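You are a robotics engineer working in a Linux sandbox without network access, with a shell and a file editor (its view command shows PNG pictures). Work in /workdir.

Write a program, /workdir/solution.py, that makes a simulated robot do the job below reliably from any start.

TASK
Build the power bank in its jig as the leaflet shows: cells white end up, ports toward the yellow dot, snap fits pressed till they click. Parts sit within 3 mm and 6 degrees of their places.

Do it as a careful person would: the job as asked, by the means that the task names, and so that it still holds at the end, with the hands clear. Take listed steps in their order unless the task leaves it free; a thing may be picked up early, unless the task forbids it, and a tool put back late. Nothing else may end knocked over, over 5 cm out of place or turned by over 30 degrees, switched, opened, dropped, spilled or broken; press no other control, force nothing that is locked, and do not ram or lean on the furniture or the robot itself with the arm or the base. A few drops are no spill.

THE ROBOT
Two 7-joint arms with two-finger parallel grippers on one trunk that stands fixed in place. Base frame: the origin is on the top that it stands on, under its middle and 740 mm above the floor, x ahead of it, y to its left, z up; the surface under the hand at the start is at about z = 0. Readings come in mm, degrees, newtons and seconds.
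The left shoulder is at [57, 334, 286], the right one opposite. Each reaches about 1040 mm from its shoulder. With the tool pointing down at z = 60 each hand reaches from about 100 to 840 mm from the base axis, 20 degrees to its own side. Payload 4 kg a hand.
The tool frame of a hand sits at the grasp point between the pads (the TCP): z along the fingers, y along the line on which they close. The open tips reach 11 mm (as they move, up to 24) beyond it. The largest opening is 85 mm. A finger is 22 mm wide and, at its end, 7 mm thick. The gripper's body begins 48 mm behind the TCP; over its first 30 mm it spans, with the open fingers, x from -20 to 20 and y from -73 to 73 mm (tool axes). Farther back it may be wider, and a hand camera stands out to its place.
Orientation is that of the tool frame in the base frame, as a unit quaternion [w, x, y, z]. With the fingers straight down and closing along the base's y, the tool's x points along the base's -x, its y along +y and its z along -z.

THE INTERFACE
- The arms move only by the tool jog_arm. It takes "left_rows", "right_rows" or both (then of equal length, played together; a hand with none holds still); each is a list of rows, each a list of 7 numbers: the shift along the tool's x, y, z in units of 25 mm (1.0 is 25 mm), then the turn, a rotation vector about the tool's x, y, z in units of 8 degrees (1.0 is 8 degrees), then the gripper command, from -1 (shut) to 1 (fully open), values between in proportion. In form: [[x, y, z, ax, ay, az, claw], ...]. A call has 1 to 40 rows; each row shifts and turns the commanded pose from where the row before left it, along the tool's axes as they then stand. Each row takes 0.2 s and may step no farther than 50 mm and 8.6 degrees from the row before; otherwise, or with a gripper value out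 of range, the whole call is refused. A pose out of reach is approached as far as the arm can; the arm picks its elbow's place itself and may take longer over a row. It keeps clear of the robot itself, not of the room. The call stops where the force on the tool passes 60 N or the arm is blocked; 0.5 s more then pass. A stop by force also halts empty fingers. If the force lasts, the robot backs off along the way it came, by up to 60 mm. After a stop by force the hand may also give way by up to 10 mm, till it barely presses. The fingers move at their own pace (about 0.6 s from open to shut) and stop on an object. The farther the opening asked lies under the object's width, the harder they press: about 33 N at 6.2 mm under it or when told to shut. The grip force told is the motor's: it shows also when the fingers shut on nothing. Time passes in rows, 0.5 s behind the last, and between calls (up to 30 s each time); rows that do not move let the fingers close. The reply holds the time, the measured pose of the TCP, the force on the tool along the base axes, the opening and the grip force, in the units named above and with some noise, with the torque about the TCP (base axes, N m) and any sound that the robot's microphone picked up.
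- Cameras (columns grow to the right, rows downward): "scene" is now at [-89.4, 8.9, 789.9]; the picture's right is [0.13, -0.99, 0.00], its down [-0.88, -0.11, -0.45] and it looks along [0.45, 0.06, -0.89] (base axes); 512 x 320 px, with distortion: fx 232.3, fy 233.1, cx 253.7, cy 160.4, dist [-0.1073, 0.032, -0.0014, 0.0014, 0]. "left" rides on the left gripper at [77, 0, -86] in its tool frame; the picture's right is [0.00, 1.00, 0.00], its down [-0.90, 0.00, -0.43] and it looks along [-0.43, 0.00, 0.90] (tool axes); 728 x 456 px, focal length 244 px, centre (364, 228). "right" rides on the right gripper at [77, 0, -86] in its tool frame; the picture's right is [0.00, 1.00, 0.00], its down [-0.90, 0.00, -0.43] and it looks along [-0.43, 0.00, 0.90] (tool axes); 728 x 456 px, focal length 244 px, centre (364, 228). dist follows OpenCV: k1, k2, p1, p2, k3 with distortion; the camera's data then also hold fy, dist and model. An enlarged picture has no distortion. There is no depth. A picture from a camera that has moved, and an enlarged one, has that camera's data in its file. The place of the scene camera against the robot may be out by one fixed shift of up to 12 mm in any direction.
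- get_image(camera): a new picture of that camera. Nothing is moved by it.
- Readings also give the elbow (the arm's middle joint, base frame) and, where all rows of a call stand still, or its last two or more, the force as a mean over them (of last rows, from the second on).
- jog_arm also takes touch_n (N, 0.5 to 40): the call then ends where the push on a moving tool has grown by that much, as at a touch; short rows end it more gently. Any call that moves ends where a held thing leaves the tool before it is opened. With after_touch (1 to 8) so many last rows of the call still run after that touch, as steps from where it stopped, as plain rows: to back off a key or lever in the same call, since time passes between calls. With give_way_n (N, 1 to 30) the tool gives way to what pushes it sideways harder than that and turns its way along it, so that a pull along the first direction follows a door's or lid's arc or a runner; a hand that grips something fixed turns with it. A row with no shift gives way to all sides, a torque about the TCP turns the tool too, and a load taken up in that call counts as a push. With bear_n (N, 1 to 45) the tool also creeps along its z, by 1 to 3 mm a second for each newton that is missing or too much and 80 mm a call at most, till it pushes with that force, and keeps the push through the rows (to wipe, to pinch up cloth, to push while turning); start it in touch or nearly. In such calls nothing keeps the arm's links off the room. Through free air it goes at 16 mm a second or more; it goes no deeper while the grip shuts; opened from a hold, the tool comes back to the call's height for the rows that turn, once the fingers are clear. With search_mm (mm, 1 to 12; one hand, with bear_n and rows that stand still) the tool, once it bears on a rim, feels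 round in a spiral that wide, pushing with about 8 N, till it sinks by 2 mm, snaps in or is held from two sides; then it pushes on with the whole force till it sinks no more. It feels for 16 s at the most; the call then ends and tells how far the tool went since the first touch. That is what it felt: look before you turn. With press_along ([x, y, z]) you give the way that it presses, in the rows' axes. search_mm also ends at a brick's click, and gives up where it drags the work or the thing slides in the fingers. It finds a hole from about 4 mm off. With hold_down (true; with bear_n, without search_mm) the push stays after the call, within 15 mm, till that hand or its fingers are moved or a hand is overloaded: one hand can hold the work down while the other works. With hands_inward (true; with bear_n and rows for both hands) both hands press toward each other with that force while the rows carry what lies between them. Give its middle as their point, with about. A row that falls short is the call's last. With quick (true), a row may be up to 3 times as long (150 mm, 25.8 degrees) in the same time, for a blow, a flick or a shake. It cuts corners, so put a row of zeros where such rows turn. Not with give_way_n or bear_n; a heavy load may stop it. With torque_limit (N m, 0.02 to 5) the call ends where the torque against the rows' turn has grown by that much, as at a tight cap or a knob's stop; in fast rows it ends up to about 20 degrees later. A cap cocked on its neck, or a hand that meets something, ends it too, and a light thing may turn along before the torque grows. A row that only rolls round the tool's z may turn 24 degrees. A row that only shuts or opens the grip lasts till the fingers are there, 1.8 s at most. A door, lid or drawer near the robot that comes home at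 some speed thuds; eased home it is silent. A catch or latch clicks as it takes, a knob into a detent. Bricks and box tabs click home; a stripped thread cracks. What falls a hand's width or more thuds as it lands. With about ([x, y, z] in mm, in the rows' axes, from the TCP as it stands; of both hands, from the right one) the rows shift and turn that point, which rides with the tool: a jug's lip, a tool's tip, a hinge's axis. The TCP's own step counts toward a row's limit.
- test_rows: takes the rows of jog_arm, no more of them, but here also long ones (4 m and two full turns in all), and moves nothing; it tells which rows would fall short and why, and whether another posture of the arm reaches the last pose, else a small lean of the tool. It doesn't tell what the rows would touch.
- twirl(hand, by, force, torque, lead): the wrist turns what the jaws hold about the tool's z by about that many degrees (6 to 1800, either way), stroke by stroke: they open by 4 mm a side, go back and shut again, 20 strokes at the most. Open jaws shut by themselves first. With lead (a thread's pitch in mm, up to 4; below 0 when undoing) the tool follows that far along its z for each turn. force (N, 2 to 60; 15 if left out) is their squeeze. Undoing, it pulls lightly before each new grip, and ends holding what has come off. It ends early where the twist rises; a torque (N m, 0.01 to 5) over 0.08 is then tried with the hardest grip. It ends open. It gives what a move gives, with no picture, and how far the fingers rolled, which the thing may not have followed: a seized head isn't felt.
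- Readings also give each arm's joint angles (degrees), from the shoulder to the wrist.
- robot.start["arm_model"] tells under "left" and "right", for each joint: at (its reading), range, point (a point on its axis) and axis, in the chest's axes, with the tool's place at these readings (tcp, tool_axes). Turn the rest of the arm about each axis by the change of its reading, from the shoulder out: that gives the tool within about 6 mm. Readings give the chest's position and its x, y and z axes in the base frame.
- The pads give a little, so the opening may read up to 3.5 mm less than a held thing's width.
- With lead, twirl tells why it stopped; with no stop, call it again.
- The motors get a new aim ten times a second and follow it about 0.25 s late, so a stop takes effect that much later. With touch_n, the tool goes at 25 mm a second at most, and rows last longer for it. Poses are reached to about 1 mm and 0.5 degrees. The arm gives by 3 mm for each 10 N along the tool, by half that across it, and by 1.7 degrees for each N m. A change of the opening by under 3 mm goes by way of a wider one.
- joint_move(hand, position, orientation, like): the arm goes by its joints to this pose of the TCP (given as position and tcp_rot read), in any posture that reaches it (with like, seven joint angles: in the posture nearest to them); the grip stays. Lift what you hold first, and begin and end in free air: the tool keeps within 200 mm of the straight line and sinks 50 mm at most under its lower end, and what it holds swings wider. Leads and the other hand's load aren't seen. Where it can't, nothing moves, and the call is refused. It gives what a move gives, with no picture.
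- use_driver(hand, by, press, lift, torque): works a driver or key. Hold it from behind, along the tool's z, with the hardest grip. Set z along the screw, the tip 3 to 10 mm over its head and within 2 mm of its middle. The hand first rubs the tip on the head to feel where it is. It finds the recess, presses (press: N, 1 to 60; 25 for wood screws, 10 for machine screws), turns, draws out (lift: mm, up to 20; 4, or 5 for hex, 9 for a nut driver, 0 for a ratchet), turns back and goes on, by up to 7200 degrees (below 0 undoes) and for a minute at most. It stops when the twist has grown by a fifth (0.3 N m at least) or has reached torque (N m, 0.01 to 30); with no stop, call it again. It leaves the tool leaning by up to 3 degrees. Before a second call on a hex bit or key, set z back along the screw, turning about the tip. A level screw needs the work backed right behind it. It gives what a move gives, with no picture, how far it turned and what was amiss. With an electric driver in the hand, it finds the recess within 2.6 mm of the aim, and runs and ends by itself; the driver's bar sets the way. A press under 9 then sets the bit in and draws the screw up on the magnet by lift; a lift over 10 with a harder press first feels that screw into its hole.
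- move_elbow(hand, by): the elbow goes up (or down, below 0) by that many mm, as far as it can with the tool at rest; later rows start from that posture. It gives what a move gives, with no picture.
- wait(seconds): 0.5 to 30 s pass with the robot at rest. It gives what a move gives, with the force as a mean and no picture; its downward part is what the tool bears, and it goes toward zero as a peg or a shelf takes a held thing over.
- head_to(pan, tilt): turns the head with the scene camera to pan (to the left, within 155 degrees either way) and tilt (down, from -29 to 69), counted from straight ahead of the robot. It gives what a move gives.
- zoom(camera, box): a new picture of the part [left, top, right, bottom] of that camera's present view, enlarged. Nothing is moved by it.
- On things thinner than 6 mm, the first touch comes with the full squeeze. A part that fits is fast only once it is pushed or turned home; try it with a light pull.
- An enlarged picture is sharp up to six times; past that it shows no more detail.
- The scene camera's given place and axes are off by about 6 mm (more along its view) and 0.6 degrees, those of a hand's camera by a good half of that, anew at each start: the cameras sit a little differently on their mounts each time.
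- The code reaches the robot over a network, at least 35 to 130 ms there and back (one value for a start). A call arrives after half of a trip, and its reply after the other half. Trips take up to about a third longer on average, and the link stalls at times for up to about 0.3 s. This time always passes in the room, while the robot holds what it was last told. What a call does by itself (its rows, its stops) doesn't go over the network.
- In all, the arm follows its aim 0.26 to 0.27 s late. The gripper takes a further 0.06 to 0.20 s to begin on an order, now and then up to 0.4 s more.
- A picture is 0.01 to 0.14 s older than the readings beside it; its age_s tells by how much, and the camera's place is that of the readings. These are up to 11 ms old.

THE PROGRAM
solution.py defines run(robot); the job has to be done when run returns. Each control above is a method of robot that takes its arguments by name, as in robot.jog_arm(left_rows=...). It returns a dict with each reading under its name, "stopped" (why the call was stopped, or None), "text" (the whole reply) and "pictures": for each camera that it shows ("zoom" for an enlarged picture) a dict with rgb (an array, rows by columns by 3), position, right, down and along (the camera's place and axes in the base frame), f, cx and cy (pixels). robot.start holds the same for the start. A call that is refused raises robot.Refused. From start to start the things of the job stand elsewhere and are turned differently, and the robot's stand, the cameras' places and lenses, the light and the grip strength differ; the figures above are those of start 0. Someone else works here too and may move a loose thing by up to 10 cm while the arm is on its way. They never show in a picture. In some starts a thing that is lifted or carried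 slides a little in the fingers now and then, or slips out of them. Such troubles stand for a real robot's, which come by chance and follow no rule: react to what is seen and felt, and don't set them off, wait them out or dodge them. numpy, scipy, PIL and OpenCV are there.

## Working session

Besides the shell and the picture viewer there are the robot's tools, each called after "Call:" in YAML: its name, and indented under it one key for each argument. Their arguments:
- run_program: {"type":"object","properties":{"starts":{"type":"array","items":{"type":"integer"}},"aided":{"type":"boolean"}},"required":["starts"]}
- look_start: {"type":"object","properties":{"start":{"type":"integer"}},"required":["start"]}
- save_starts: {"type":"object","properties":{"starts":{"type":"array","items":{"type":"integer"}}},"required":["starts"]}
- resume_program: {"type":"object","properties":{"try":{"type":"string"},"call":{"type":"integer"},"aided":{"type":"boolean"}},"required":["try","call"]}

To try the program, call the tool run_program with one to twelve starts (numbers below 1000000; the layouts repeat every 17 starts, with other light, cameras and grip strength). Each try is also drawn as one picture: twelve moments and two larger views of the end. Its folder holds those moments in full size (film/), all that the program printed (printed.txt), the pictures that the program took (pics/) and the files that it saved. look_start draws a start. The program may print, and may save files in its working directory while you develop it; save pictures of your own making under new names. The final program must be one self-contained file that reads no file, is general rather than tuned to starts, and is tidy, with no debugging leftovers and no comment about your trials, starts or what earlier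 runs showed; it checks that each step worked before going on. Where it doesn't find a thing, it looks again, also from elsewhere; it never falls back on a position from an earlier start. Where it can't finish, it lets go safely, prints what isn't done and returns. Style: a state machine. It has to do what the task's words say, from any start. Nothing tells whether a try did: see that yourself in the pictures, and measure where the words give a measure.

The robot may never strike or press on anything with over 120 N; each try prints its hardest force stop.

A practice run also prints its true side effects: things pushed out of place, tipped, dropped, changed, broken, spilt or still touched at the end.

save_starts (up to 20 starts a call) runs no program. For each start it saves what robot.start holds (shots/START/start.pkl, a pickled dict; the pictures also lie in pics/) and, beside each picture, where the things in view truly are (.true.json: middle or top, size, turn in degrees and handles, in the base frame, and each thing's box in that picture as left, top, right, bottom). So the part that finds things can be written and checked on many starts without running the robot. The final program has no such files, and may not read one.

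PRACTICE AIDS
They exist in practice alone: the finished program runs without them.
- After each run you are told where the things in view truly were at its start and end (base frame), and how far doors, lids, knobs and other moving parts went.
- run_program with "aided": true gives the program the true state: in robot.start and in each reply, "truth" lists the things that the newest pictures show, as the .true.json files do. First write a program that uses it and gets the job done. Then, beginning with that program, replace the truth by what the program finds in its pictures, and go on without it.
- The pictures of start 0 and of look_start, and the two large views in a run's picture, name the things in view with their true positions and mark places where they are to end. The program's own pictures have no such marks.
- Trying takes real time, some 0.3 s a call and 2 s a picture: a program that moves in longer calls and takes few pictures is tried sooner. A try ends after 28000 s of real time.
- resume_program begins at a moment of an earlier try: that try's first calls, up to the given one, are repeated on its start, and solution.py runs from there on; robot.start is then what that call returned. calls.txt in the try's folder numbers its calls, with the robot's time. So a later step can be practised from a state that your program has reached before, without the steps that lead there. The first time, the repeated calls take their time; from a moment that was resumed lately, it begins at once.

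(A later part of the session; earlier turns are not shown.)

View /tmp/m.png

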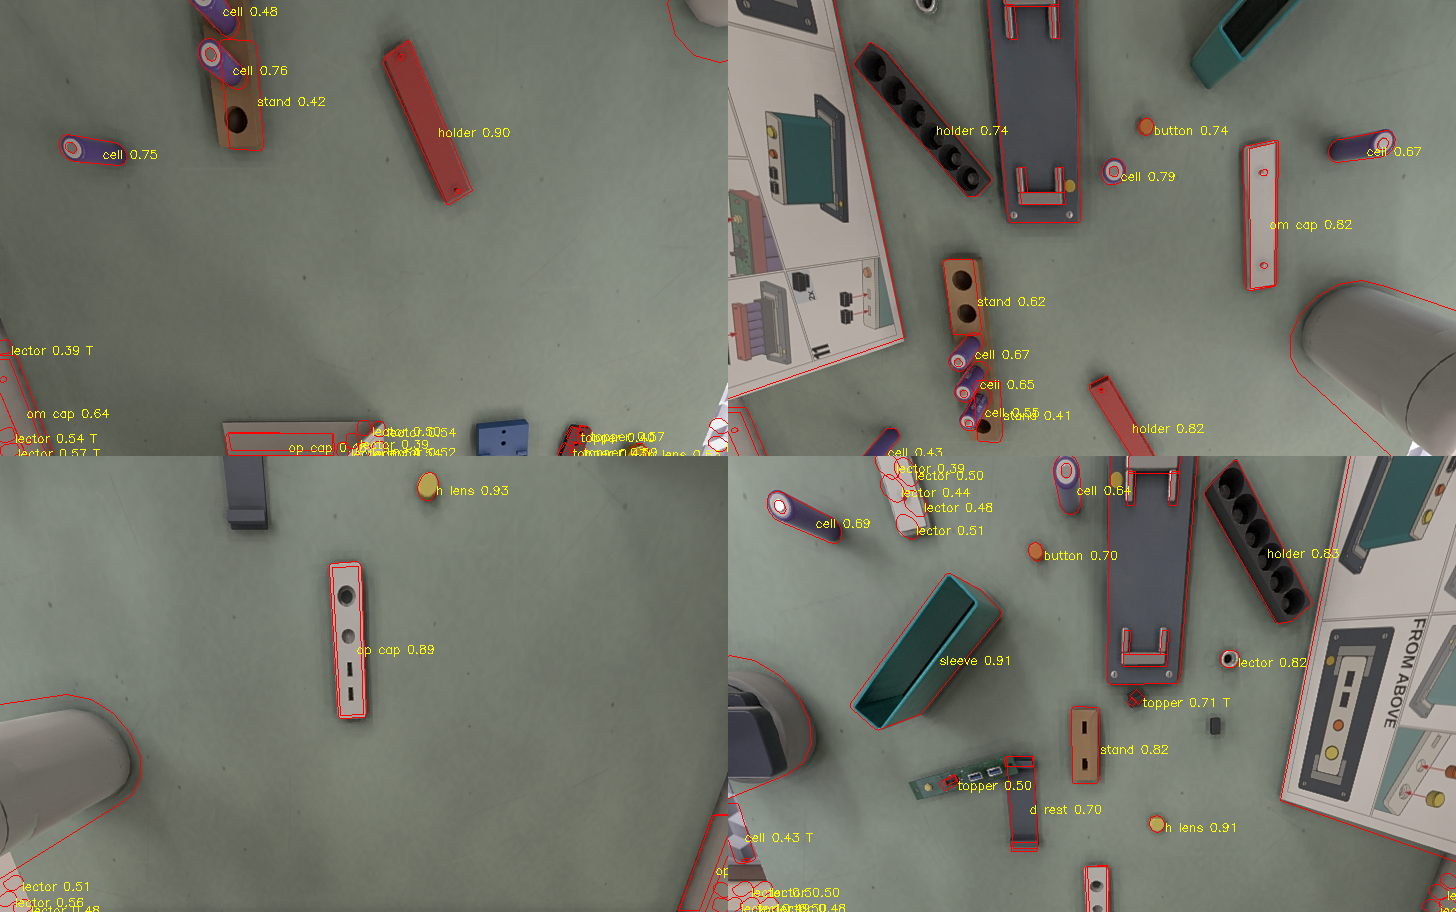

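```bash
cd /workdir && ls -la . src dev runs | head -120 && wc -l src/*.py && cat dev/build.sh
```

```text
.:
total 124
drwxr-xr-x  9 agent agent  4096 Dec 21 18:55 .
drwxr-xr-x 22 root  root   4096 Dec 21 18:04 ..
drwxr-xr-x  2 agent agent  4096 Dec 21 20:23 __pycache__
-rw-r--r--  1 agent agent 45861 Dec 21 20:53 all.py
drwxr-xr-x  2 agent agent  4096 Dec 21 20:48 dev
drwxr-xr-x  2 agent agent  4096 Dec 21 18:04 pics
drwxr-xr-x 32 agent agent  4096 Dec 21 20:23 runs
drwxr-xr-x 19 agent agent  4096 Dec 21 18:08 shots
-rw-r--r--  1 agent agent 39049 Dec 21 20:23 solution.py
drwxr-xr-x  2 agent agent  4096 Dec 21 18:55 src
drwxr-xr-x  3 agent agent  4096 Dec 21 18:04 start0

dev:
total 247264
drwxr-xr-x 2 agent agent     4096 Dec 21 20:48 .
drwxr-xr-x 9 agent agent     4096 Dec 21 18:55 ..
-rwxr-xr-x 1 agent agent       98 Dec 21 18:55 build.sh
-rw-r--r-- 1 agent agent      455 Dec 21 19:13 cal0.pkl
-rw-r--r-- 1 agent agent      455 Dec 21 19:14 cal1.pkl
-rw-r--r-- 1 agent agent     2374 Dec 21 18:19 cal1.py
-rw-r--r-- 1 agent agent      455 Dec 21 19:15 cal10.pkl
-rw-r--r-- 1 agent agent      455 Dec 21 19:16 cal11.pkl
-rw-r--r-- 1 agent agent      455 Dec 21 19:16 cal13.pkl
-rw-r--r-- 1 agent agent      455 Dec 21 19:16 cal14.pkl
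-rw-r--r-- 1 agent agent      455 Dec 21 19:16 cal15.pkl
-rw-r--r-- 1 agent agent      455 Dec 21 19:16 cal16.pkl
-rw-r--r-- 1 agent agent      455 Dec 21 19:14 cal2.pkl
-rw-r--r-- 1 agent agent      455 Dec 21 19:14 cal3.pkl
-rw-r--r-- 1 agent agent      455 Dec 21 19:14 cal4.pkl
-rw-r--r-- 1 agent agent      455 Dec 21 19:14 cal5.pkl
-rw-r--r-- 1 agent agent      455 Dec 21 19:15 cal6.pkl
-rw-r--r-- 1 agent agent      455 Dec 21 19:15 cal7.pkl
-rw-r--r-- 1 agent agent      455 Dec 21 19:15 cal8.pkl
-rw-r--r-- 1 agent agent      455 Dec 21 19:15 cal9.pkl
-rw-r--r-- 1 agent agent 14949517 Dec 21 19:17 close_black_cell_holder.pkl
-rw-r--r-- 1 agent agent 12956251 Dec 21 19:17 close_bottom_cap.pkl
-rw-r--r-- 1 agent agent 14949466 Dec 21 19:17 close_button.pkl
-rw-r--r-- 1 agent agent 93673691 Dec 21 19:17 close_cell.pkl
-rw-r--r-- 1 agent agent 15946074 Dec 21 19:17 close_charge_board.pkl
-rw-r--r-- 1 agent agent 21925195 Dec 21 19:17 close_dust_stopper.pkl
-rw-r--r-- 1 agent agent 13952859 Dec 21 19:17 close_red_cell_holder.pkl
-rw-r--r-- 1 agent agent 15946060 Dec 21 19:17 close_sleeve.pkl
-rw-r--r-- 1 agent agent 14949468 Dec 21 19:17 close_top_cap.pkl
-rw-r--r-- 1 agent agent 15946157 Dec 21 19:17 close_torch_lens.pkl
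-rw-r--r-- 1 agent agent 14949494 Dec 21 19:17 close_torch_reflector.pkl
-rw-r--r-- 1 agent agent     2548 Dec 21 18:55 collect.py
-rw-r--r-- 1 agent agent     1265 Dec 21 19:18 data.py
-rw-r--r-- 1 agent agent     1840 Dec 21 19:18 dims.py
-rw-r--r-- 1 agent agent     1253 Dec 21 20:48 dv.py
-rw-r--r-- 1 agent agent      402 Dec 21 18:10 e1.py
-rw-r--r-- 1 agent agent      905 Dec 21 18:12 e2.py
-rw-r--r-- 1 agent agent      876 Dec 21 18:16 e3.py
-rw-r--r-- 1 agent agent     1191 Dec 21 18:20 e4.py
-rw-r--r-- 1 agent agent     2620 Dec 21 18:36 e5.py
-rw-r--r-- 1 agent agent     1542 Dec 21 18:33 e6.py
-rw-r--r-- 1 agent agent      979 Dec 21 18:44 e7.py
-rw-r--r-- 1 agent agent     1316 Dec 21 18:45 fix0.py
-rw-r--r-- 1 agent agent     1456 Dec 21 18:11 layouts.py
-rw-r--r-- 1 agent agent     2330 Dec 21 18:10 lib0.py
-rw-r--r-- 1 agent agent     2380 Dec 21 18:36 lib1.py
-rw-r--r-- 1 agent agent     7019 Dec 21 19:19 mech.py
-rw-r--r-- 1 agent agent      517 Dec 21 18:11 mont.py
-rw-r--r-- 1 agent agent  2852466 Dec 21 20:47 px.pkl
-rw-r--r-- 1 agent agent     2434 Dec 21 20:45 px.py
-rw-r--r-- 1 agent agent     1773 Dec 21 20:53 t.py
-rw-r--r-- 1 agent agent      228 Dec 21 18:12 tr.py
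-rw-r--r-- 1 agent agent     1621 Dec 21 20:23 x.py

runs:
total 128
drwxr-xr-x 32 agent agent 4096 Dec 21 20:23 .
drwxr-xr-x  9 agent agent 4096 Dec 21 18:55 ..
drwxr-xr-x  3 agent agent 4096 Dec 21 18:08 002_start1
drwxr-xr-x  4 agent agent 4096 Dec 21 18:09 003_start0
drwxr-xr-x  4 agent agent 4096 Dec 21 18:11 004_start0
drwxr-xr-x  4 agent agent 4096 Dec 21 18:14 005_start0
drwxr-xr-x  4 agent agent 4096 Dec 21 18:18 006_start0
drwxr-xr-x  4 agent agent 4096 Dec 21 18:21 007_start0
drwxr-xr-x  4 agent agent 4096 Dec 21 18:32 008_start0
drwxr-xr-x  4 agent agent 4096 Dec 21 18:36 009_start0
drwxr-xr-x  4 agent agent 4096 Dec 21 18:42 010_start0
drwxr-xr-x  4 agent agent 4096 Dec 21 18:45 011_start0
drwxr-xr-x  4 agent agent 4096 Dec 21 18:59 012_start17
drwxr-xr-x  4 agent agent 4096 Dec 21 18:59 012_start2
drwxr-xr-x  4 agent agent 4096 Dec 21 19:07 013_start18
drwxr-xr-x  4 agent agent 4096 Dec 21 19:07 013_start20
drwxr-xr-x  4 agent agent 4096 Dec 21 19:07 013_start21
drwxr-xr-x  4 agent agent 4096 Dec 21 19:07 013_start22
drwxr-xr-x  4 agent agent 4096 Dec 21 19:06 013_start23
drwxr-xr-x  4 agent agent 4096 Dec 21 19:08 013_start24
drwxr-xr-x  4 agent agent 4096 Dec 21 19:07 013_start26
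drwxr-xr-x  4 agent agent 4096 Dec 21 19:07 013_start27
drwxr-xr-x  4 agent agent 4096 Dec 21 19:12 014_start25
drwxr-xr-x  4 agent agent 4096 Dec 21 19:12 014_start28
drwxr-xr-x  4 agent agent 4096 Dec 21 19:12 014_start29
drwxr-xr-x  4 agent agent 4096 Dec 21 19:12 014_start30
drwxr-xr-x  4 agent agent 4096 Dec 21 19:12 014_start31
drwxr-xr-x  4 agent agent 4096 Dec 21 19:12 014_start32
drwxr-xr-x  4 agent agent 4096 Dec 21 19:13 014_start33
drwxr-xr-x  4 agent agent 4096 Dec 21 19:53 015_start23
drwxr-xr-x  4 agent agent 4096 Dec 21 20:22 016_start23
drwxr-xr-x  4 agent agent 4096 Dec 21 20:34 017_start23

src:
total 64
drwxr-xr-x 2 agent agent  4096 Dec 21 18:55 .
drwxr-xr-x 9 agent agent  4096 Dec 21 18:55 ..
-rw-r--r-- 1 agent agent  2360 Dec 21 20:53 a_head.py
-rw-r--r-- 1 agent agent  6196 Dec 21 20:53 b_view.py
-rw-r--r-- 1 agent agent 13369 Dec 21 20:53 c_models.py
-rw-r--r-- 1 agent agent  7039 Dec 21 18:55 d_fit.py
-rw-r--r-- 1 agent agent  9530 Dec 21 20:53 e_find.py
-rw-r--r-- 1 agent agent  7367 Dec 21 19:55 g_arm.py
   97 src/a_head.py
  134 src/b_view.py
  261 src/c_models.py
  142 src/d_fit.py
  191 src/e_find.py
  174 src/g_arm.py
  999 total
#!/bin/bash
cd /workdir; cat src/[a-y]_*.py "$@" > solution.py; python3 -m py_compile solution.py
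```

```bash
cd /workdir && cat src/a_head.py src/b_view.py
```

```text
"""Builds the power bank in its jig, step by step as the leaflet shows.

Lengths are in mm, angles in degrees, forces in N.  A pose is a 4 x 4 matrix.
"""
from dataclasses import dataclass
from enum import Enum
from functools import cached_property
from itertools import product

import cv2
import numpy as np
from scipy import ndimage
from scipy.optimize import least_squares
from scipy.spatial.transform import Rotation


# ------------------------------------------------------------------ geometry

def pose(position=(0, 0, 0), axes=None):
    T = np.eye(4)
    T[:3, 3] = position
    if axes is not None:
        T[:3, :3] = axes
    return T


def shift(x=0.0, y=0.0, z=0.0):
    return pose((x, y, z))


def turn(axis, degrees):
    return twist([0, 0, 0, *(degrees * (axis == name) for name in "xyz")])


def twist(step):
    """The pose of a shift and a rotation vector in degrees."""
    return pose(step[:3], cv2.Rodrigues(np.radians(np.asarray(step[3:], float)))[0])


def inv(T):
    return pose(-T[:3, :3].T @ T[:3, 3], T[:3, :3].T)


def apply(T, points):
    return np.asarray(points, float) @ T[:3, :3].T + T[:3, 3]


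def rotvec(T):
    return Rotation.from_matrix(T[:3, :3]).as_rotvec(degrees=True)


def gap(A, B):
    """Distance and angle between two poses."""
    D = inv(A) @ B
    return np.linalg.norm(D[:3, 3]), np.linalg.norm(rotvec(D))


def blend(A, B, t):
    D = inv(A) @ B
    return A @ twist(t * np.r_[D[:3, 3], rotvec(D)])


def spread(T, steps, frame):
    """T moved by each of many twists, given in frame."""
    steps = np.asarray(steps, float)
    moves = np.tile(np.eye(4), (len(steps), 1, 1))
    moves[:, :3, 3] = steps[:, :3]
    moves[:, :3, :3] = Rotation.from_rotvec(steps[:, 3:], degrees=True).as_matrix()
    return frame @ moves @ (inv(frame) @ T)


def around(span, step):
    """Values from -span to span, zero first."""
    return sorted(np.arange(-span, span + step / 2, step), key=abs)


def heading(vector):
    return np.degrees(np.arctan2(vector[1], vector[0]))


def wrap(degrees):
    return (degrees + 180) % 360 - 180


def flat(x, y, z, yaw):
    return shift(x, y, z) @ turn("z", yaw)


def tool_down(x, y, z, yaw):
    """The tool pointing down, its camera looking toward the heading yaw."""
    return flat(x, y, z, yaw) @ turn("y", 180)


def tool_yaw(T):
    return heading(T[:3, 1]) - 90


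# ------------------------------------------------------------------ pictures

CAMERA_MOUNT = shift(77, 0, -86) @ turn("y", -25.5) @ turn("z", 90)
CAMERA_F, CAMERA_SIZE = 244.1, (728, 456)

# Log colours against the mat's.  Each has a range of brightness, a range of hue
# (red - green, blue - green) from pale to deep, and a spread of hue.
COLOURS = {
    "mat": ((-0.4, 0.25), (0.0, 0.0), (0.01, 0.0), 0.03),
    "shadow": ((-1.2, -0.4), (0.0, -0.01), (0.02, 0.0), 0.03),
    "white": ((0.2, 1.0), (0.10, 0.06), (0.12, 0.08), 0.035),
    "steel": ((-0.5, 0.2), (0.09, 0.04), (0.11, 0.08), 0.03),
    "black": ((-3.0, -0.55), (0.06, 0.07), (0.12, 0.13), 0.04),
    "slate": ((-0.7, -0.1), (0.02, 0.18), (0.02, 0.21), 0.03),
    "purple": ((-1.4, 0.3), (0.11, 0.27), (0.42, 0.95), 0.04),
    "red": ((-1.5, 0.1), (0.62, 0.03), (1.25, 0.05), 0.06),
    "teal": ((-2.2, 0.0), (-0.17, 0.04), (-1.50, 0.12), 0.045),
    "green": ((-1.5, -0.2), (-0.16, -0.09), (-0.90, -0.32), 0.045),
    "yellow": ((-0.7, 0.5), (0.15, -0.33), (0.21, -0.85), 0.04),
    "orange": ((-1.1, 0.1), (0.59, -0.42), (0.76, -0.95), 0.045),
    "wood": ((-2.2, 0.2), (0.27, -0.18), (0.48, -0.28), 0.05),
}


class View:
    """A picture of a hand's camera, with the pose of the tool when it was taken."""

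    def __init__(self, picture, tcp, opening, mount_error, mat_hue=None):
        axes = np.stack([picture["right"], picture["down"], picture["along"]], 1)
        self.tool = pose(tcp, Rotation.from_matrix(axes @ CAMERA_MOUNT[:3, :3].T).as_matrix())
        self.f = picture["f"]
        self.centre = np.array([picture["cx"], picture["cy"]])
        self.rgb = picture["rgb"].astype(np.float32)
        self.size = np.array(self.rgb.shape[1::-1])
        self.mat_hue = mat_hue
        self.hand = hand_prisms(opening)
        self._blurred = {}
        self.remount(mount_error)

    def remount(self, mount_error):
        self.camera = self.tool @ CAMERA_MOUNT @ twist(mount_error)
        self.eye = self.camera[:3, 3]

    def project(self, points):
        local = (points - self.eye) @ self.camera[:3, :3]
        return local[..., :2] / np.maximum(local[..., 2:], 1.0) * self.f + self.centre

    def pixel_size(self, points):
        return (points - self.eye) @ self.camera[:3, 2] / self.f

    def on_level(self, pixels, z):
        """Where the rays through pixels meet the level z."""
        xy = (np.asarray(pixels, float) - self.centre) / self.f
        rays = xy @ self.camera[:3, :2].T + self.camera[:3, 2]
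        return self.eye + rays * ((z - self.eye[2]) / np.minimum(rays[..., 2:], -1e-3))

    def inside(self, pixels, margin=1):
        return np.all((pixels > margin) & (pixels < self.size - margin), -1)

    def tone(self, blur):
        """The smoothed picture on a scale that evens out bright and dark edges."""
        if blur not in self._blurred:
            self._blurred[blur] = np.sqrt(cv2.GaussianBlur(self.rgb, (0, 0), blur) + 4)
        return self._blurred[blur]

    def outlines(self, solids, T):
        """The outlines in the picture of convex solids at pose T."""
        pixels = [np.clip(self.project(apply(T, solid.corners)), -2e4, 2e4) for solid in solids]
        return [cv2.convexHull(p.astype(np.float32))[:, 0] for p in pixels]

    def covered(self, solids, T, grow=0.0):
        """The pixels that solids at pose T cover, grown by so many pixels."""
        mask = paint(np.zeros(self.size[::-1], np.uint8), self.outlines(solids, T))
        return cv2.dilate(mask, np.ones((2 * int(grow) + 1,) * 2)) > 0

    @cached_property
    def hand_mask(self):
        return self.covered(self.hand, self.tool, self.f / 50)

    @cached_property
    def labels(self):
        """For each pixel the nearest of COLOURS."""
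        log = np.log(cv2.GaussianBlur(self.rgb, (0, 0), 0.7) + 8)
        light = log.mean(2)
        hue = log[..., [0, 2]] - log[..., 1:2]
        if self.mat_hue is None:
            self.mat_hue = np.median(hue[:self.size[1] // 2].reshape(-1, 2), 0)
        centre = self.mat_hue
        for reach in (0.09, 0.06, 0.05):
            mat = (np.linalg.norm(hue - centre, axis=2) < reach) & (light > 3.8)
            if mat.mean() < 0.03:
                break
            centre = np.median(hue[mat], 0)
        self.mat_hue = centre
        level = np.median(light[mat]) if mat.any() else np.median(light)
        mat &= abs(light - level) < 0.45
        small = [cv2.GaussianBlur(cv2.resize(a.astype(np.float32), None, fx=1 / 8, fy=1 / 8,
                                             interpolation=cv2.INTER_AREA), (0, 0), 6)
                 for a in (mat * (light - level), mat)]
        local = cv2.resize(small[0] / (small[1] + 0.02), tuple(self.size))
        self.light, self.hue = light - level - local, (hue - centre).astype(np.float32)
        return np.argmin([self._misfit(*colour) for colour in COLOURS.values()], 0).astype(np.uint8)

    def _misfit(self, brightness, pale, deep, spread):
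        a, b = self.hue[..., 0] - pale[0], self.hue[..., 1] - pale[1]
        da, db = deep[0] - pale[0], deep[1] - pale[1]
        t = np.clip((a * da + b * db) / (da * da + db * db), 0, 1)
        off_hue = ((a - t * da) ** 2 + (b - t * db) ** 2) / spread ** 2
        return off_hue + ((self.light - np.clip(self.light, *brightness)) / 0.13) ** 2

    def mask(self, *colours):
        return np.isin(list(COLOURS), colours)[self.labels]

    def shows(self, points, colours):
        """Which points are in view, and which of these have one of the colours."""
        pixels = self.project(points)
        u, v = np.moveaxis(np.clip(pixels, 0, self.size - 1).astype(int), -1, 0)
        seen = self.inside(pixels) & ~self.hand_mask[v, u]
        return seen, seen & self.mask(*colours)[v, u]


def paint(image, polygons):
    for polygon in polygons:
        cv2.fillConvexPoly(image, np.round((polygon - 0.5) * 8).astype(np.int32), 1, shift=3)
    return image


def sample(image, pixels):
    """Values of an image at an (n, m, 2) array of pixel places."""
    pixels = (pixels - 0.5).astype(np.float32)
    return cv2.remap(image, pixels[..., 0], pixels[..., 1], cv2.INTER_LINEAR,
                     borderMode=cv2.BORDER_REPLICATE)
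```

```bash
cd /workdir && cat src/c_models.py
```

```text
# ------------------------------------------------------------------ shapes

class Prism:
    """An upright prism with rounded corners; a hole is only its rims."""

    def __init__(self, length, width, z0, z1, x=0.0, y=0.0, r=0.0, hole=False, rims=(0, 1)):
        self.z, self.hole, self.rims = (z0, z1), hole, rims
        self.middle, self.half = np.array([x, y]), np.array([length, width]) / 2
        points, normals = [], []
        core = self.half - r
        signs = np.array([(1, 1), (-1, 1), (-1, -1), (1, -1)])
        spacing = 2.5 if length > 40 else 1.2
        for k in range(4):
            for angle in (np.arange(r * 1.3 // 1) + 0.5) / max(r * 1.3 // 1, 1) if r > 1.6 else ():
                normal = np.array([np.cos((k + angle) * np.pi / 2), np.sin((k + angle) * np.pi / 2)])
                points.append(signs[k] * core + r * normal)
                normals.append(normal)
            a, b = signs[k] * core, signs[(k + 1) % 4] * core
            normal = (signs[k] + signs[(k + 1) % 4]) / 2
            count = int(np.linalg.norm(b - a) / spacing)
            for t in (np.arange(count) + 0.5) / max(count, 1):
                points.append(a + t * (b - a) + r * normal)
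                normals.append(normal)
        self.outline = np.reshape(points, (-1, 2)) + self.middle
        self.normals = np.reshape(normals, (-1, 2))
        angles = np.arange(16) * np.pi / 8 if r > 1.6 else np.arange(4) * np.pi / 2
        sides = np.c_[np.cos(angles), np.sin(angles)]
        self.core, self.r = signs * core + self.middle, r
        self.planes = np.r_[np.c_[sides, 0 * angles], [[0, 0, 1], [0, 0, -1]]]
        self.offsets = np.r_[(sides @ self.core.T).max(1) + r, z1, -z0]
        ring = (self.core[:, None] + r * sides).reshape(-1, 2)
        ring = cv2.convexHull(ring.astype(np.float32))[:, 0] if r > 1.6 else signs * self.half + self.middle
        self.corners = np.array([(*p, z) for z in self.z for p in ring])

    def surface(self):
        """Points on its sides and its top, a few mm apart."""
        ring = np.r_[self.outline[::2], self.corners[:, :2]]
        heights = np.linspace(*self.z, int((self.z[1] - self.z[0]) / 12) + 2)
        across = [np.linspace(-h, h, int(h / 4) + 3)[1:-1] for h in self.half - 0.3 * self.r]
        inner = list(product(*across)) + self.middle
        return np.array([(*p, z) for z in heights for p in ring] + [(*p, self.z[1]) for p in inner])

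    def edges(self, eye):
        """Points and directions of the edges that face the eye."""
        facing = ((eye[:2] - self.outline) * self.normals).sum(1) > 0
        along = np.c_[-self.normals[:, 1], self.normals[:, 0], np.zeros(len(facing))]
        points, directions = [np.zeros((0, 3))], [np.zeros((0, 3))]
        for rim in self.rims:
            seen = (eye[2] > self.z[1] if rim else eye[2] < self.z[0]) | (facing & (not self.hole))
            points.append(np.c_[self.outline, np.full(len(seen), self.z[rim])][seen])
            directions.append(along[seen])
        heights = np.arange(self.z[0] + 1.5, self.z[1] - 1, 1.5)
        if not self.hole and len(heights):
            for corner in self._tangent_corners(eye):
                points.append(np.c_[np.tile(corner, (len(heights), 1)), heights])
                directions.append(np.tile([0.0, 0, 1], (len(heights), 1)))
        return np.concatenate(points), np.concatenate(directions)

    def _tangent_corners(self, eye):
        away = self.core - eye[:2]
        distance = np.linalg.norm(away, axis=1)
        if np.all(abs(eye[:2] - self.middle) < self.half + 1):
            return []
        base = heading(self.middle - eye[:2])
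        found = []
        for side in (1, -1):
            angles = side * wrap(heading(away.T) - base) + np.degrees(np.arcsin(np.minimum(self.r / distance, 1)))
            k = angles.argmax()
            normal = np.radians(base + side * (angles[k] + 90))
            found.append(self.core[k] + self.r * np.array([np.cos(normal), np.sin(normal)]))
        return found

    def hides(self, points, eye, margin):
        """Which points lie behind the prism, grown by margin, as seen from the eye."""
        start = points @ self.planes.T - self.offsets - margin
        slope = (eye - points) @ self.planes.T
        t = -start / np.where(abs(slope) < 1e-9, 1e-9, slope)
        enter = np.where(slope < -1e-9, t, 0).max(1)
        leave = np.where(slope < -1e-9, 1, t).min(1)
        return np.maximum(enter, 0) < leave


def disc(diameter, z0, z1, x=0.0, y=0.0, **options):
    return Prism(diameter, diameter, z0, z1, x, y, diameter / 2, **options)


class Easel:
    """A sheet that leans back from its foot at x = 0."""
    hole, width, height, lean, depth = False, 420.0, 265.0, 0.52, 195.0

    def __init__(self):
        section = [(0, 0), (self.lean * self.height, self.height), (self.depth, self.height), (self.depth, 0)]
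        self.corners = np.array([(x, y, z) for x, z in section for y in (-self.width / 2, self.width / 2)])

    def surface(self):
        heights, half = np.linspace(0, self.height, 34), self.width / 2
        return np.array([(self.lean * z, y, z) for z in heights for y in np.linspace(-half, half, 36)]
                        + [(x, y, z) for z in heights[::2] for y in (-half, half)
                           for x in np.arange(self.lean * z, self.depth, 14)])


UPRIGHT, OVERTURNED, ON_END = np.eye(4), turn("x", 180), turn("y", 90)
ON_SIDES = (turn("x", 90), turn("x", -90))


@dataclass(eq=False)
class Kind:
    """A kind of thing.  Its origin is the middle of its underside, x points to the ports."""
    name: str
    colours: tuple             # the first is the one to look for
    prisms: list
    symmetry: int = 180        # the turn after which it looks the same; 0 if it is round
    spots: tuple = ()          # (x, y, z, colours): what tells it from a like thing
    tumbled: tuple = ()        # the ways it can lie other than upright
    grip: tuple = ()           # x, height of the finger tips and width where it is held
    press: tuple = ()          # x, height and opening of the finger tips that press it, and the force
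    snaps: bool = False
    seat: float = 0.0          # height of its underside over the jig's plate when built in
    entry: float = 0.0         # how far over its seat it first meets what it goes on
    places: tuple = (0.0,)     # where along the jig it belongs

    def __post_init__(self):
        self.solids = [p for p in self.prisms if not p.hole]
        self.corners = np.concatenate([p.corners for p in self.solids])
        self.surface = np.concatenate([p.surface() for p in self.solids])
        self.size = np.ptp(self.corners, axis=0)
        self.middle = np.array([0, 0, self.size[2] / 2])
        self.long = self.size[0] > 40


PITCH = 20.4
POCKETS = tuple(PITCH * (k - 2.5) for k in range(6))
PORTS, SWITCH, LAMP = (42.0, 20.0), -8.0, -40.0
PLATE_TOP = 12.0
GROUND, PALE = ("mat", "shadow"), ("white", "steel")
DARK = ("black", "steel", "mat", "shadow", "green", "slate")

JIG = Kind("jig", ("slate", "steel", "white"), [
    Prism(182, 68, 0, PLATE_TOP, r=3),
    disc(10, PLATE_TOP, PLATE_TOP, 60, 27, hole=True),
    *[disc(6, PLATE_TOP, 12.6, x, y, hole=True) for x in (-84, 84) for y in (-26, 26)],
    *[Prism(10, 40, PLATE_TOP, 17, x, r=1) for x in (-70.5, 70.5)],
    *[Prism(20, 5.5, PLATE_TOP, 16, x, y, r=1) for x in (-55.5, 55.5) for y in (-17.2, 17.2)],
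], symmetry=360, spots=((60, 27, PLATE_TOP, ("yellow",)),))

LEAFLET = Kind("leaflet", PALE, [Easel()], symmetry=360)
PILLAR = Kind("pillar", PALE, [disc(120, 0, 330)], symmetry=0)
CELL_RACK = Kind("cell rack", ("wood", "orange"), [Prism(200, 36, 0, 22, r=3)])
STOPPER_STAND = Kind("stopper stand", ("wood", "orange"), [Prism(76, 28, 0, 10, r=3)])
BOARD_REST = Kind("board rest", ("slate",), [Prism(106, 28, 0, 3), *[Prism(8, 28, 3, 12, x) for x in (-49, 49)]])

BOTTOM_CAP = Kind("bottom cap", PALE, [
    Prism(130.2, 28.1, 0, 7, r=3), Prism(125.2, 22.9, 7, 10, r=1),
    *[disc(5, 10, 14, x, rims=(0,)) for x in (-41, 41)],
], spots=tuple((x, 0, 10, ("white",)) for x in (-20, -8, 8, 20)), tumbled=(OVERTURNED,),
    grip=(0, 1.5, 28), press=(0, 10, 0, 24), snaps=True, entry=5)

BLACK_HOLDER = Kind("black cell holder", ("black",), [
    Prism(125, 22.9, 0, 25, r=2), *[disc(19.9, 25, 25, x, hole=True, rims=(1,)) for x in POCKETS],
], tumbled=(OVERTURNED, *ON_SIDES), grip=(0, 9, 22.9), press=(0, 25, 8, 18), snaps=True, seat=10.2, entry=4)

CELL = Kind("cell", ("purple",), [
    disc(18.3, 0, 65), disc(13.2, 65, 65, hole=True, rims=(1,)), disc(7.4, 65, 66, rims=(1,)),
], symmetry=0, spots=tuple((x, y, 65, ("white",)) for x, y in ((5.2, 0), (-5.2, 0), (0, 5.2), (0, -5.2))),
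    tumbled=(OVERTURNED, ON_END), grip=(0, 42, 18.3), seat=15, entry=20, places=POCKETS)

RED_HOLDER = Kind("red cell holder", ("red",), [
    Prism(124.5, 23, 0, 14, r=1), *[disc(3.3, 14, 18.5, x, rims=(0,)) for x in (-56, 56)],
    *[disc(20, 0, 0, x, hole=True, rims=(0,)) for x in POCKETS],
], tumbled=(OVERTURNED, *ON_SIDES), grip=(0, 2, 23), press=(0, 14, 0, 20), seat=71.1, entry=10)

BOARD = Kind("charge board", ("green",), [
    Prism(121.9, 20.9, 0, 1.6), *[Prism(14.3, 7, 1.6, 13, x) for x in PORTS],
    Prism(8, 8, 1.6, 5.6, SWITCH), Prism(8, 8, 1.6, 5.6, -21, r=1), disc(8, 1.6, 5.6, LAMP),
    *[disc(4.3, 0, 1.6, x, hole=True) for x in (-56, 56)],
], symmetry=360, spots=((LAMP, 0, 5, ("yellow",)),), tumbled=(turn("x", 132), turn("x", -132)),
    grip=(31, 4, 7), press=(20, 13, 0, 12), snaps=True, seat=85.2, entry=4.5)

REFLECTOR = Kind("torch reflector", PALE + ("black",), [
    disc(14.8, 0, 11), disc(11.5, 11, 11, hole=True, rims=(1,)), disc(8.4, 0, 0, hole=True, rims=(0,)),
], symmetry=0, tumbled=(OVERTURNED, ON_END),
    grip=(0, 3, 14.8), press=(0, 11, 0, 10), snaps=True, seat=86.8, entry=4, places=(LAMP,))

SLEEVE = Kind("sleeve", ("teal",), [
    Prism(129.6, 27.7, 0, 92, r=3), Prism(126.4, 24, 0, 92, r=1, hole=True),
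], tumbled=(ON_SIDES[0], ON_END), grip=(0, 64, 28), press=(0, 92, 19, 20), snaps=True, seat=7.2, entry=91)

TOP_CAP = Kind("top cap", PALE, [
    Prism(129.6, 27.9, 3, 10, r=3.5), Prism(125, 23, 0, 3, r=1),
    *[Prism(12.5, 4.6, 0, 10, x, hole=True) for x in PORTS],
    disc(12.4, 10, 10, SWITCH, hole=True, rims=(1,)), disc(16.4, 10, 10, LAMP, hole=True, rims=(1,)),
], symmetry=360, spots=((20, 0, 10, DARK), (42, 0, 10, DARK), (LAMP, 0, 10, DARK),
                        (-21, 0, 10, ("white",)), (42, 6, 10, ("white",))), tumbled=(OVERTURNED,),
    grip=(0, 4, 27.9), press=(6, 10, 0, 24), snaps=True, seat=96.1, entry=3)

LENS = Kind("torch lens", ("yellow",), [disc(15.9, 0, 9)], symmetry=0, tumbled=(ON_END,),
            grip=(0, 4.8, 15.9), press=(0, 9, 0, 12), snaps=True, seat=101.9, entry=4.2, places=(LAMP,))

BUTTON = Kind("button", ("orange",), [disc(11.9, 0, 9)], symmetry=0, tumbled=(ON_END,),
              grip=(0, 4.8, 11.9), press=(0, 9, 0, 12), snaps=True, seat=101.9, entry=4.2, places=(SWITCH,))

STOPPER = Kind("dust stopper", ("black",), [Prism(15.8, 9.1, 6, 14, r=1), Prism(12, 4.2, 0, 6, r=0.5)],
               tumbled=(OVERTURNED, ON_SIDES[0], ON_END),
               grip=(0, 7, 9.1), press=(0, 14, 0, 20), seat=100.1, entry=6, places=PORTS)

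LEAFLET_STEPS = (BOTTOM_CAP, BLACK_HOLDER, CELL, RED_HOLDER, BOARD, REFLECTOR, SLEEVE, TOP_CAP,
                 LENS, BUTTON, STOPPER)
FIXTURES = (CELL_RACK, STOPPER_STAND, BOARD_REST)

# Things that may hide others come first; those that look alike go together.
SEARCH_ORDER = ((CELL,), (SLEEVE,), (LENS,), (BUTTON,), (BOARD,), (RED_HOLDER,), (BLACK_HOLDER,),
                (TOP_CAP, BOTTOM_CAP), (CELL_RACK, STOPPER_STAND), (BOARD_REST,), (REFLECTOR,), (STOPPER,))


@dataclass(eq=False)
class Thing:
    kind: Kind
    pose: np.ndarray
    score: float = 1.0         # how well the pictures bear it out
    examined: bool = False     # whether its pose was measured from close by

    @property
    def middle(self):
        return apply(self.pose, self.kind.middle)

    @property
    def corners(self):
        return apply(self.pose, self.kind.corners)

    @property
    def surface(self):
        return apply(self.pose, self.kind.surface)

    @property
    def upright(self):
        return self.pose[2, 2] > 0.9


def finger_reach(opening):
    """How far the finger tips stand out past the TCP."""
    return float(np.interp(opening, [0, 9, 17, 25, 35, 42, 64, 85],
                           [23.8, 24.4, 24.4, 24.0, 23.3, 22.1, 17.9, 10.8]))


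def hand_boxes(opening):
    """The hand in its tool frame, as rows of x0, x1, y0, y1, z0, z1."""
    tip, y = finger_reach(opening), opening / 2
    finger = [(-11, 11, y, y + 7, tip - 38, tip), (-11, 11, y, y + 14, tip - 42, tip - 6.5),
              (-16, 16, y, y + 20, tip - 46, tip - 35), (-18, 18, y, y + 33, -60, tip - 40),
              (-20, 20, min(y, 12), min(y + 45, 73), -60, tip - 58)]
    body = [(-20, 20, -73, 73, -100, -48), (-40, 40, -42, 42, -330, -98), (-57, -20, -16, 16, -125, -83),
            (60, 101, -15, 15, -130, -82), (30, 82, -48, 48, -180, -134)]
    return np.array(finger + [(a, b, -d, -c, e, f) for a, b, c, d, e, f in finger] + body, float)


def hand_prisms(opening):
    """What of the hand its own camera sees."""
    return [Prism(b - a, d - c, e, f, (a + b) / 2, (c + d) / 2)
            for a, b, c, d, e, f in hand_boxes(opening)[:11]]
```

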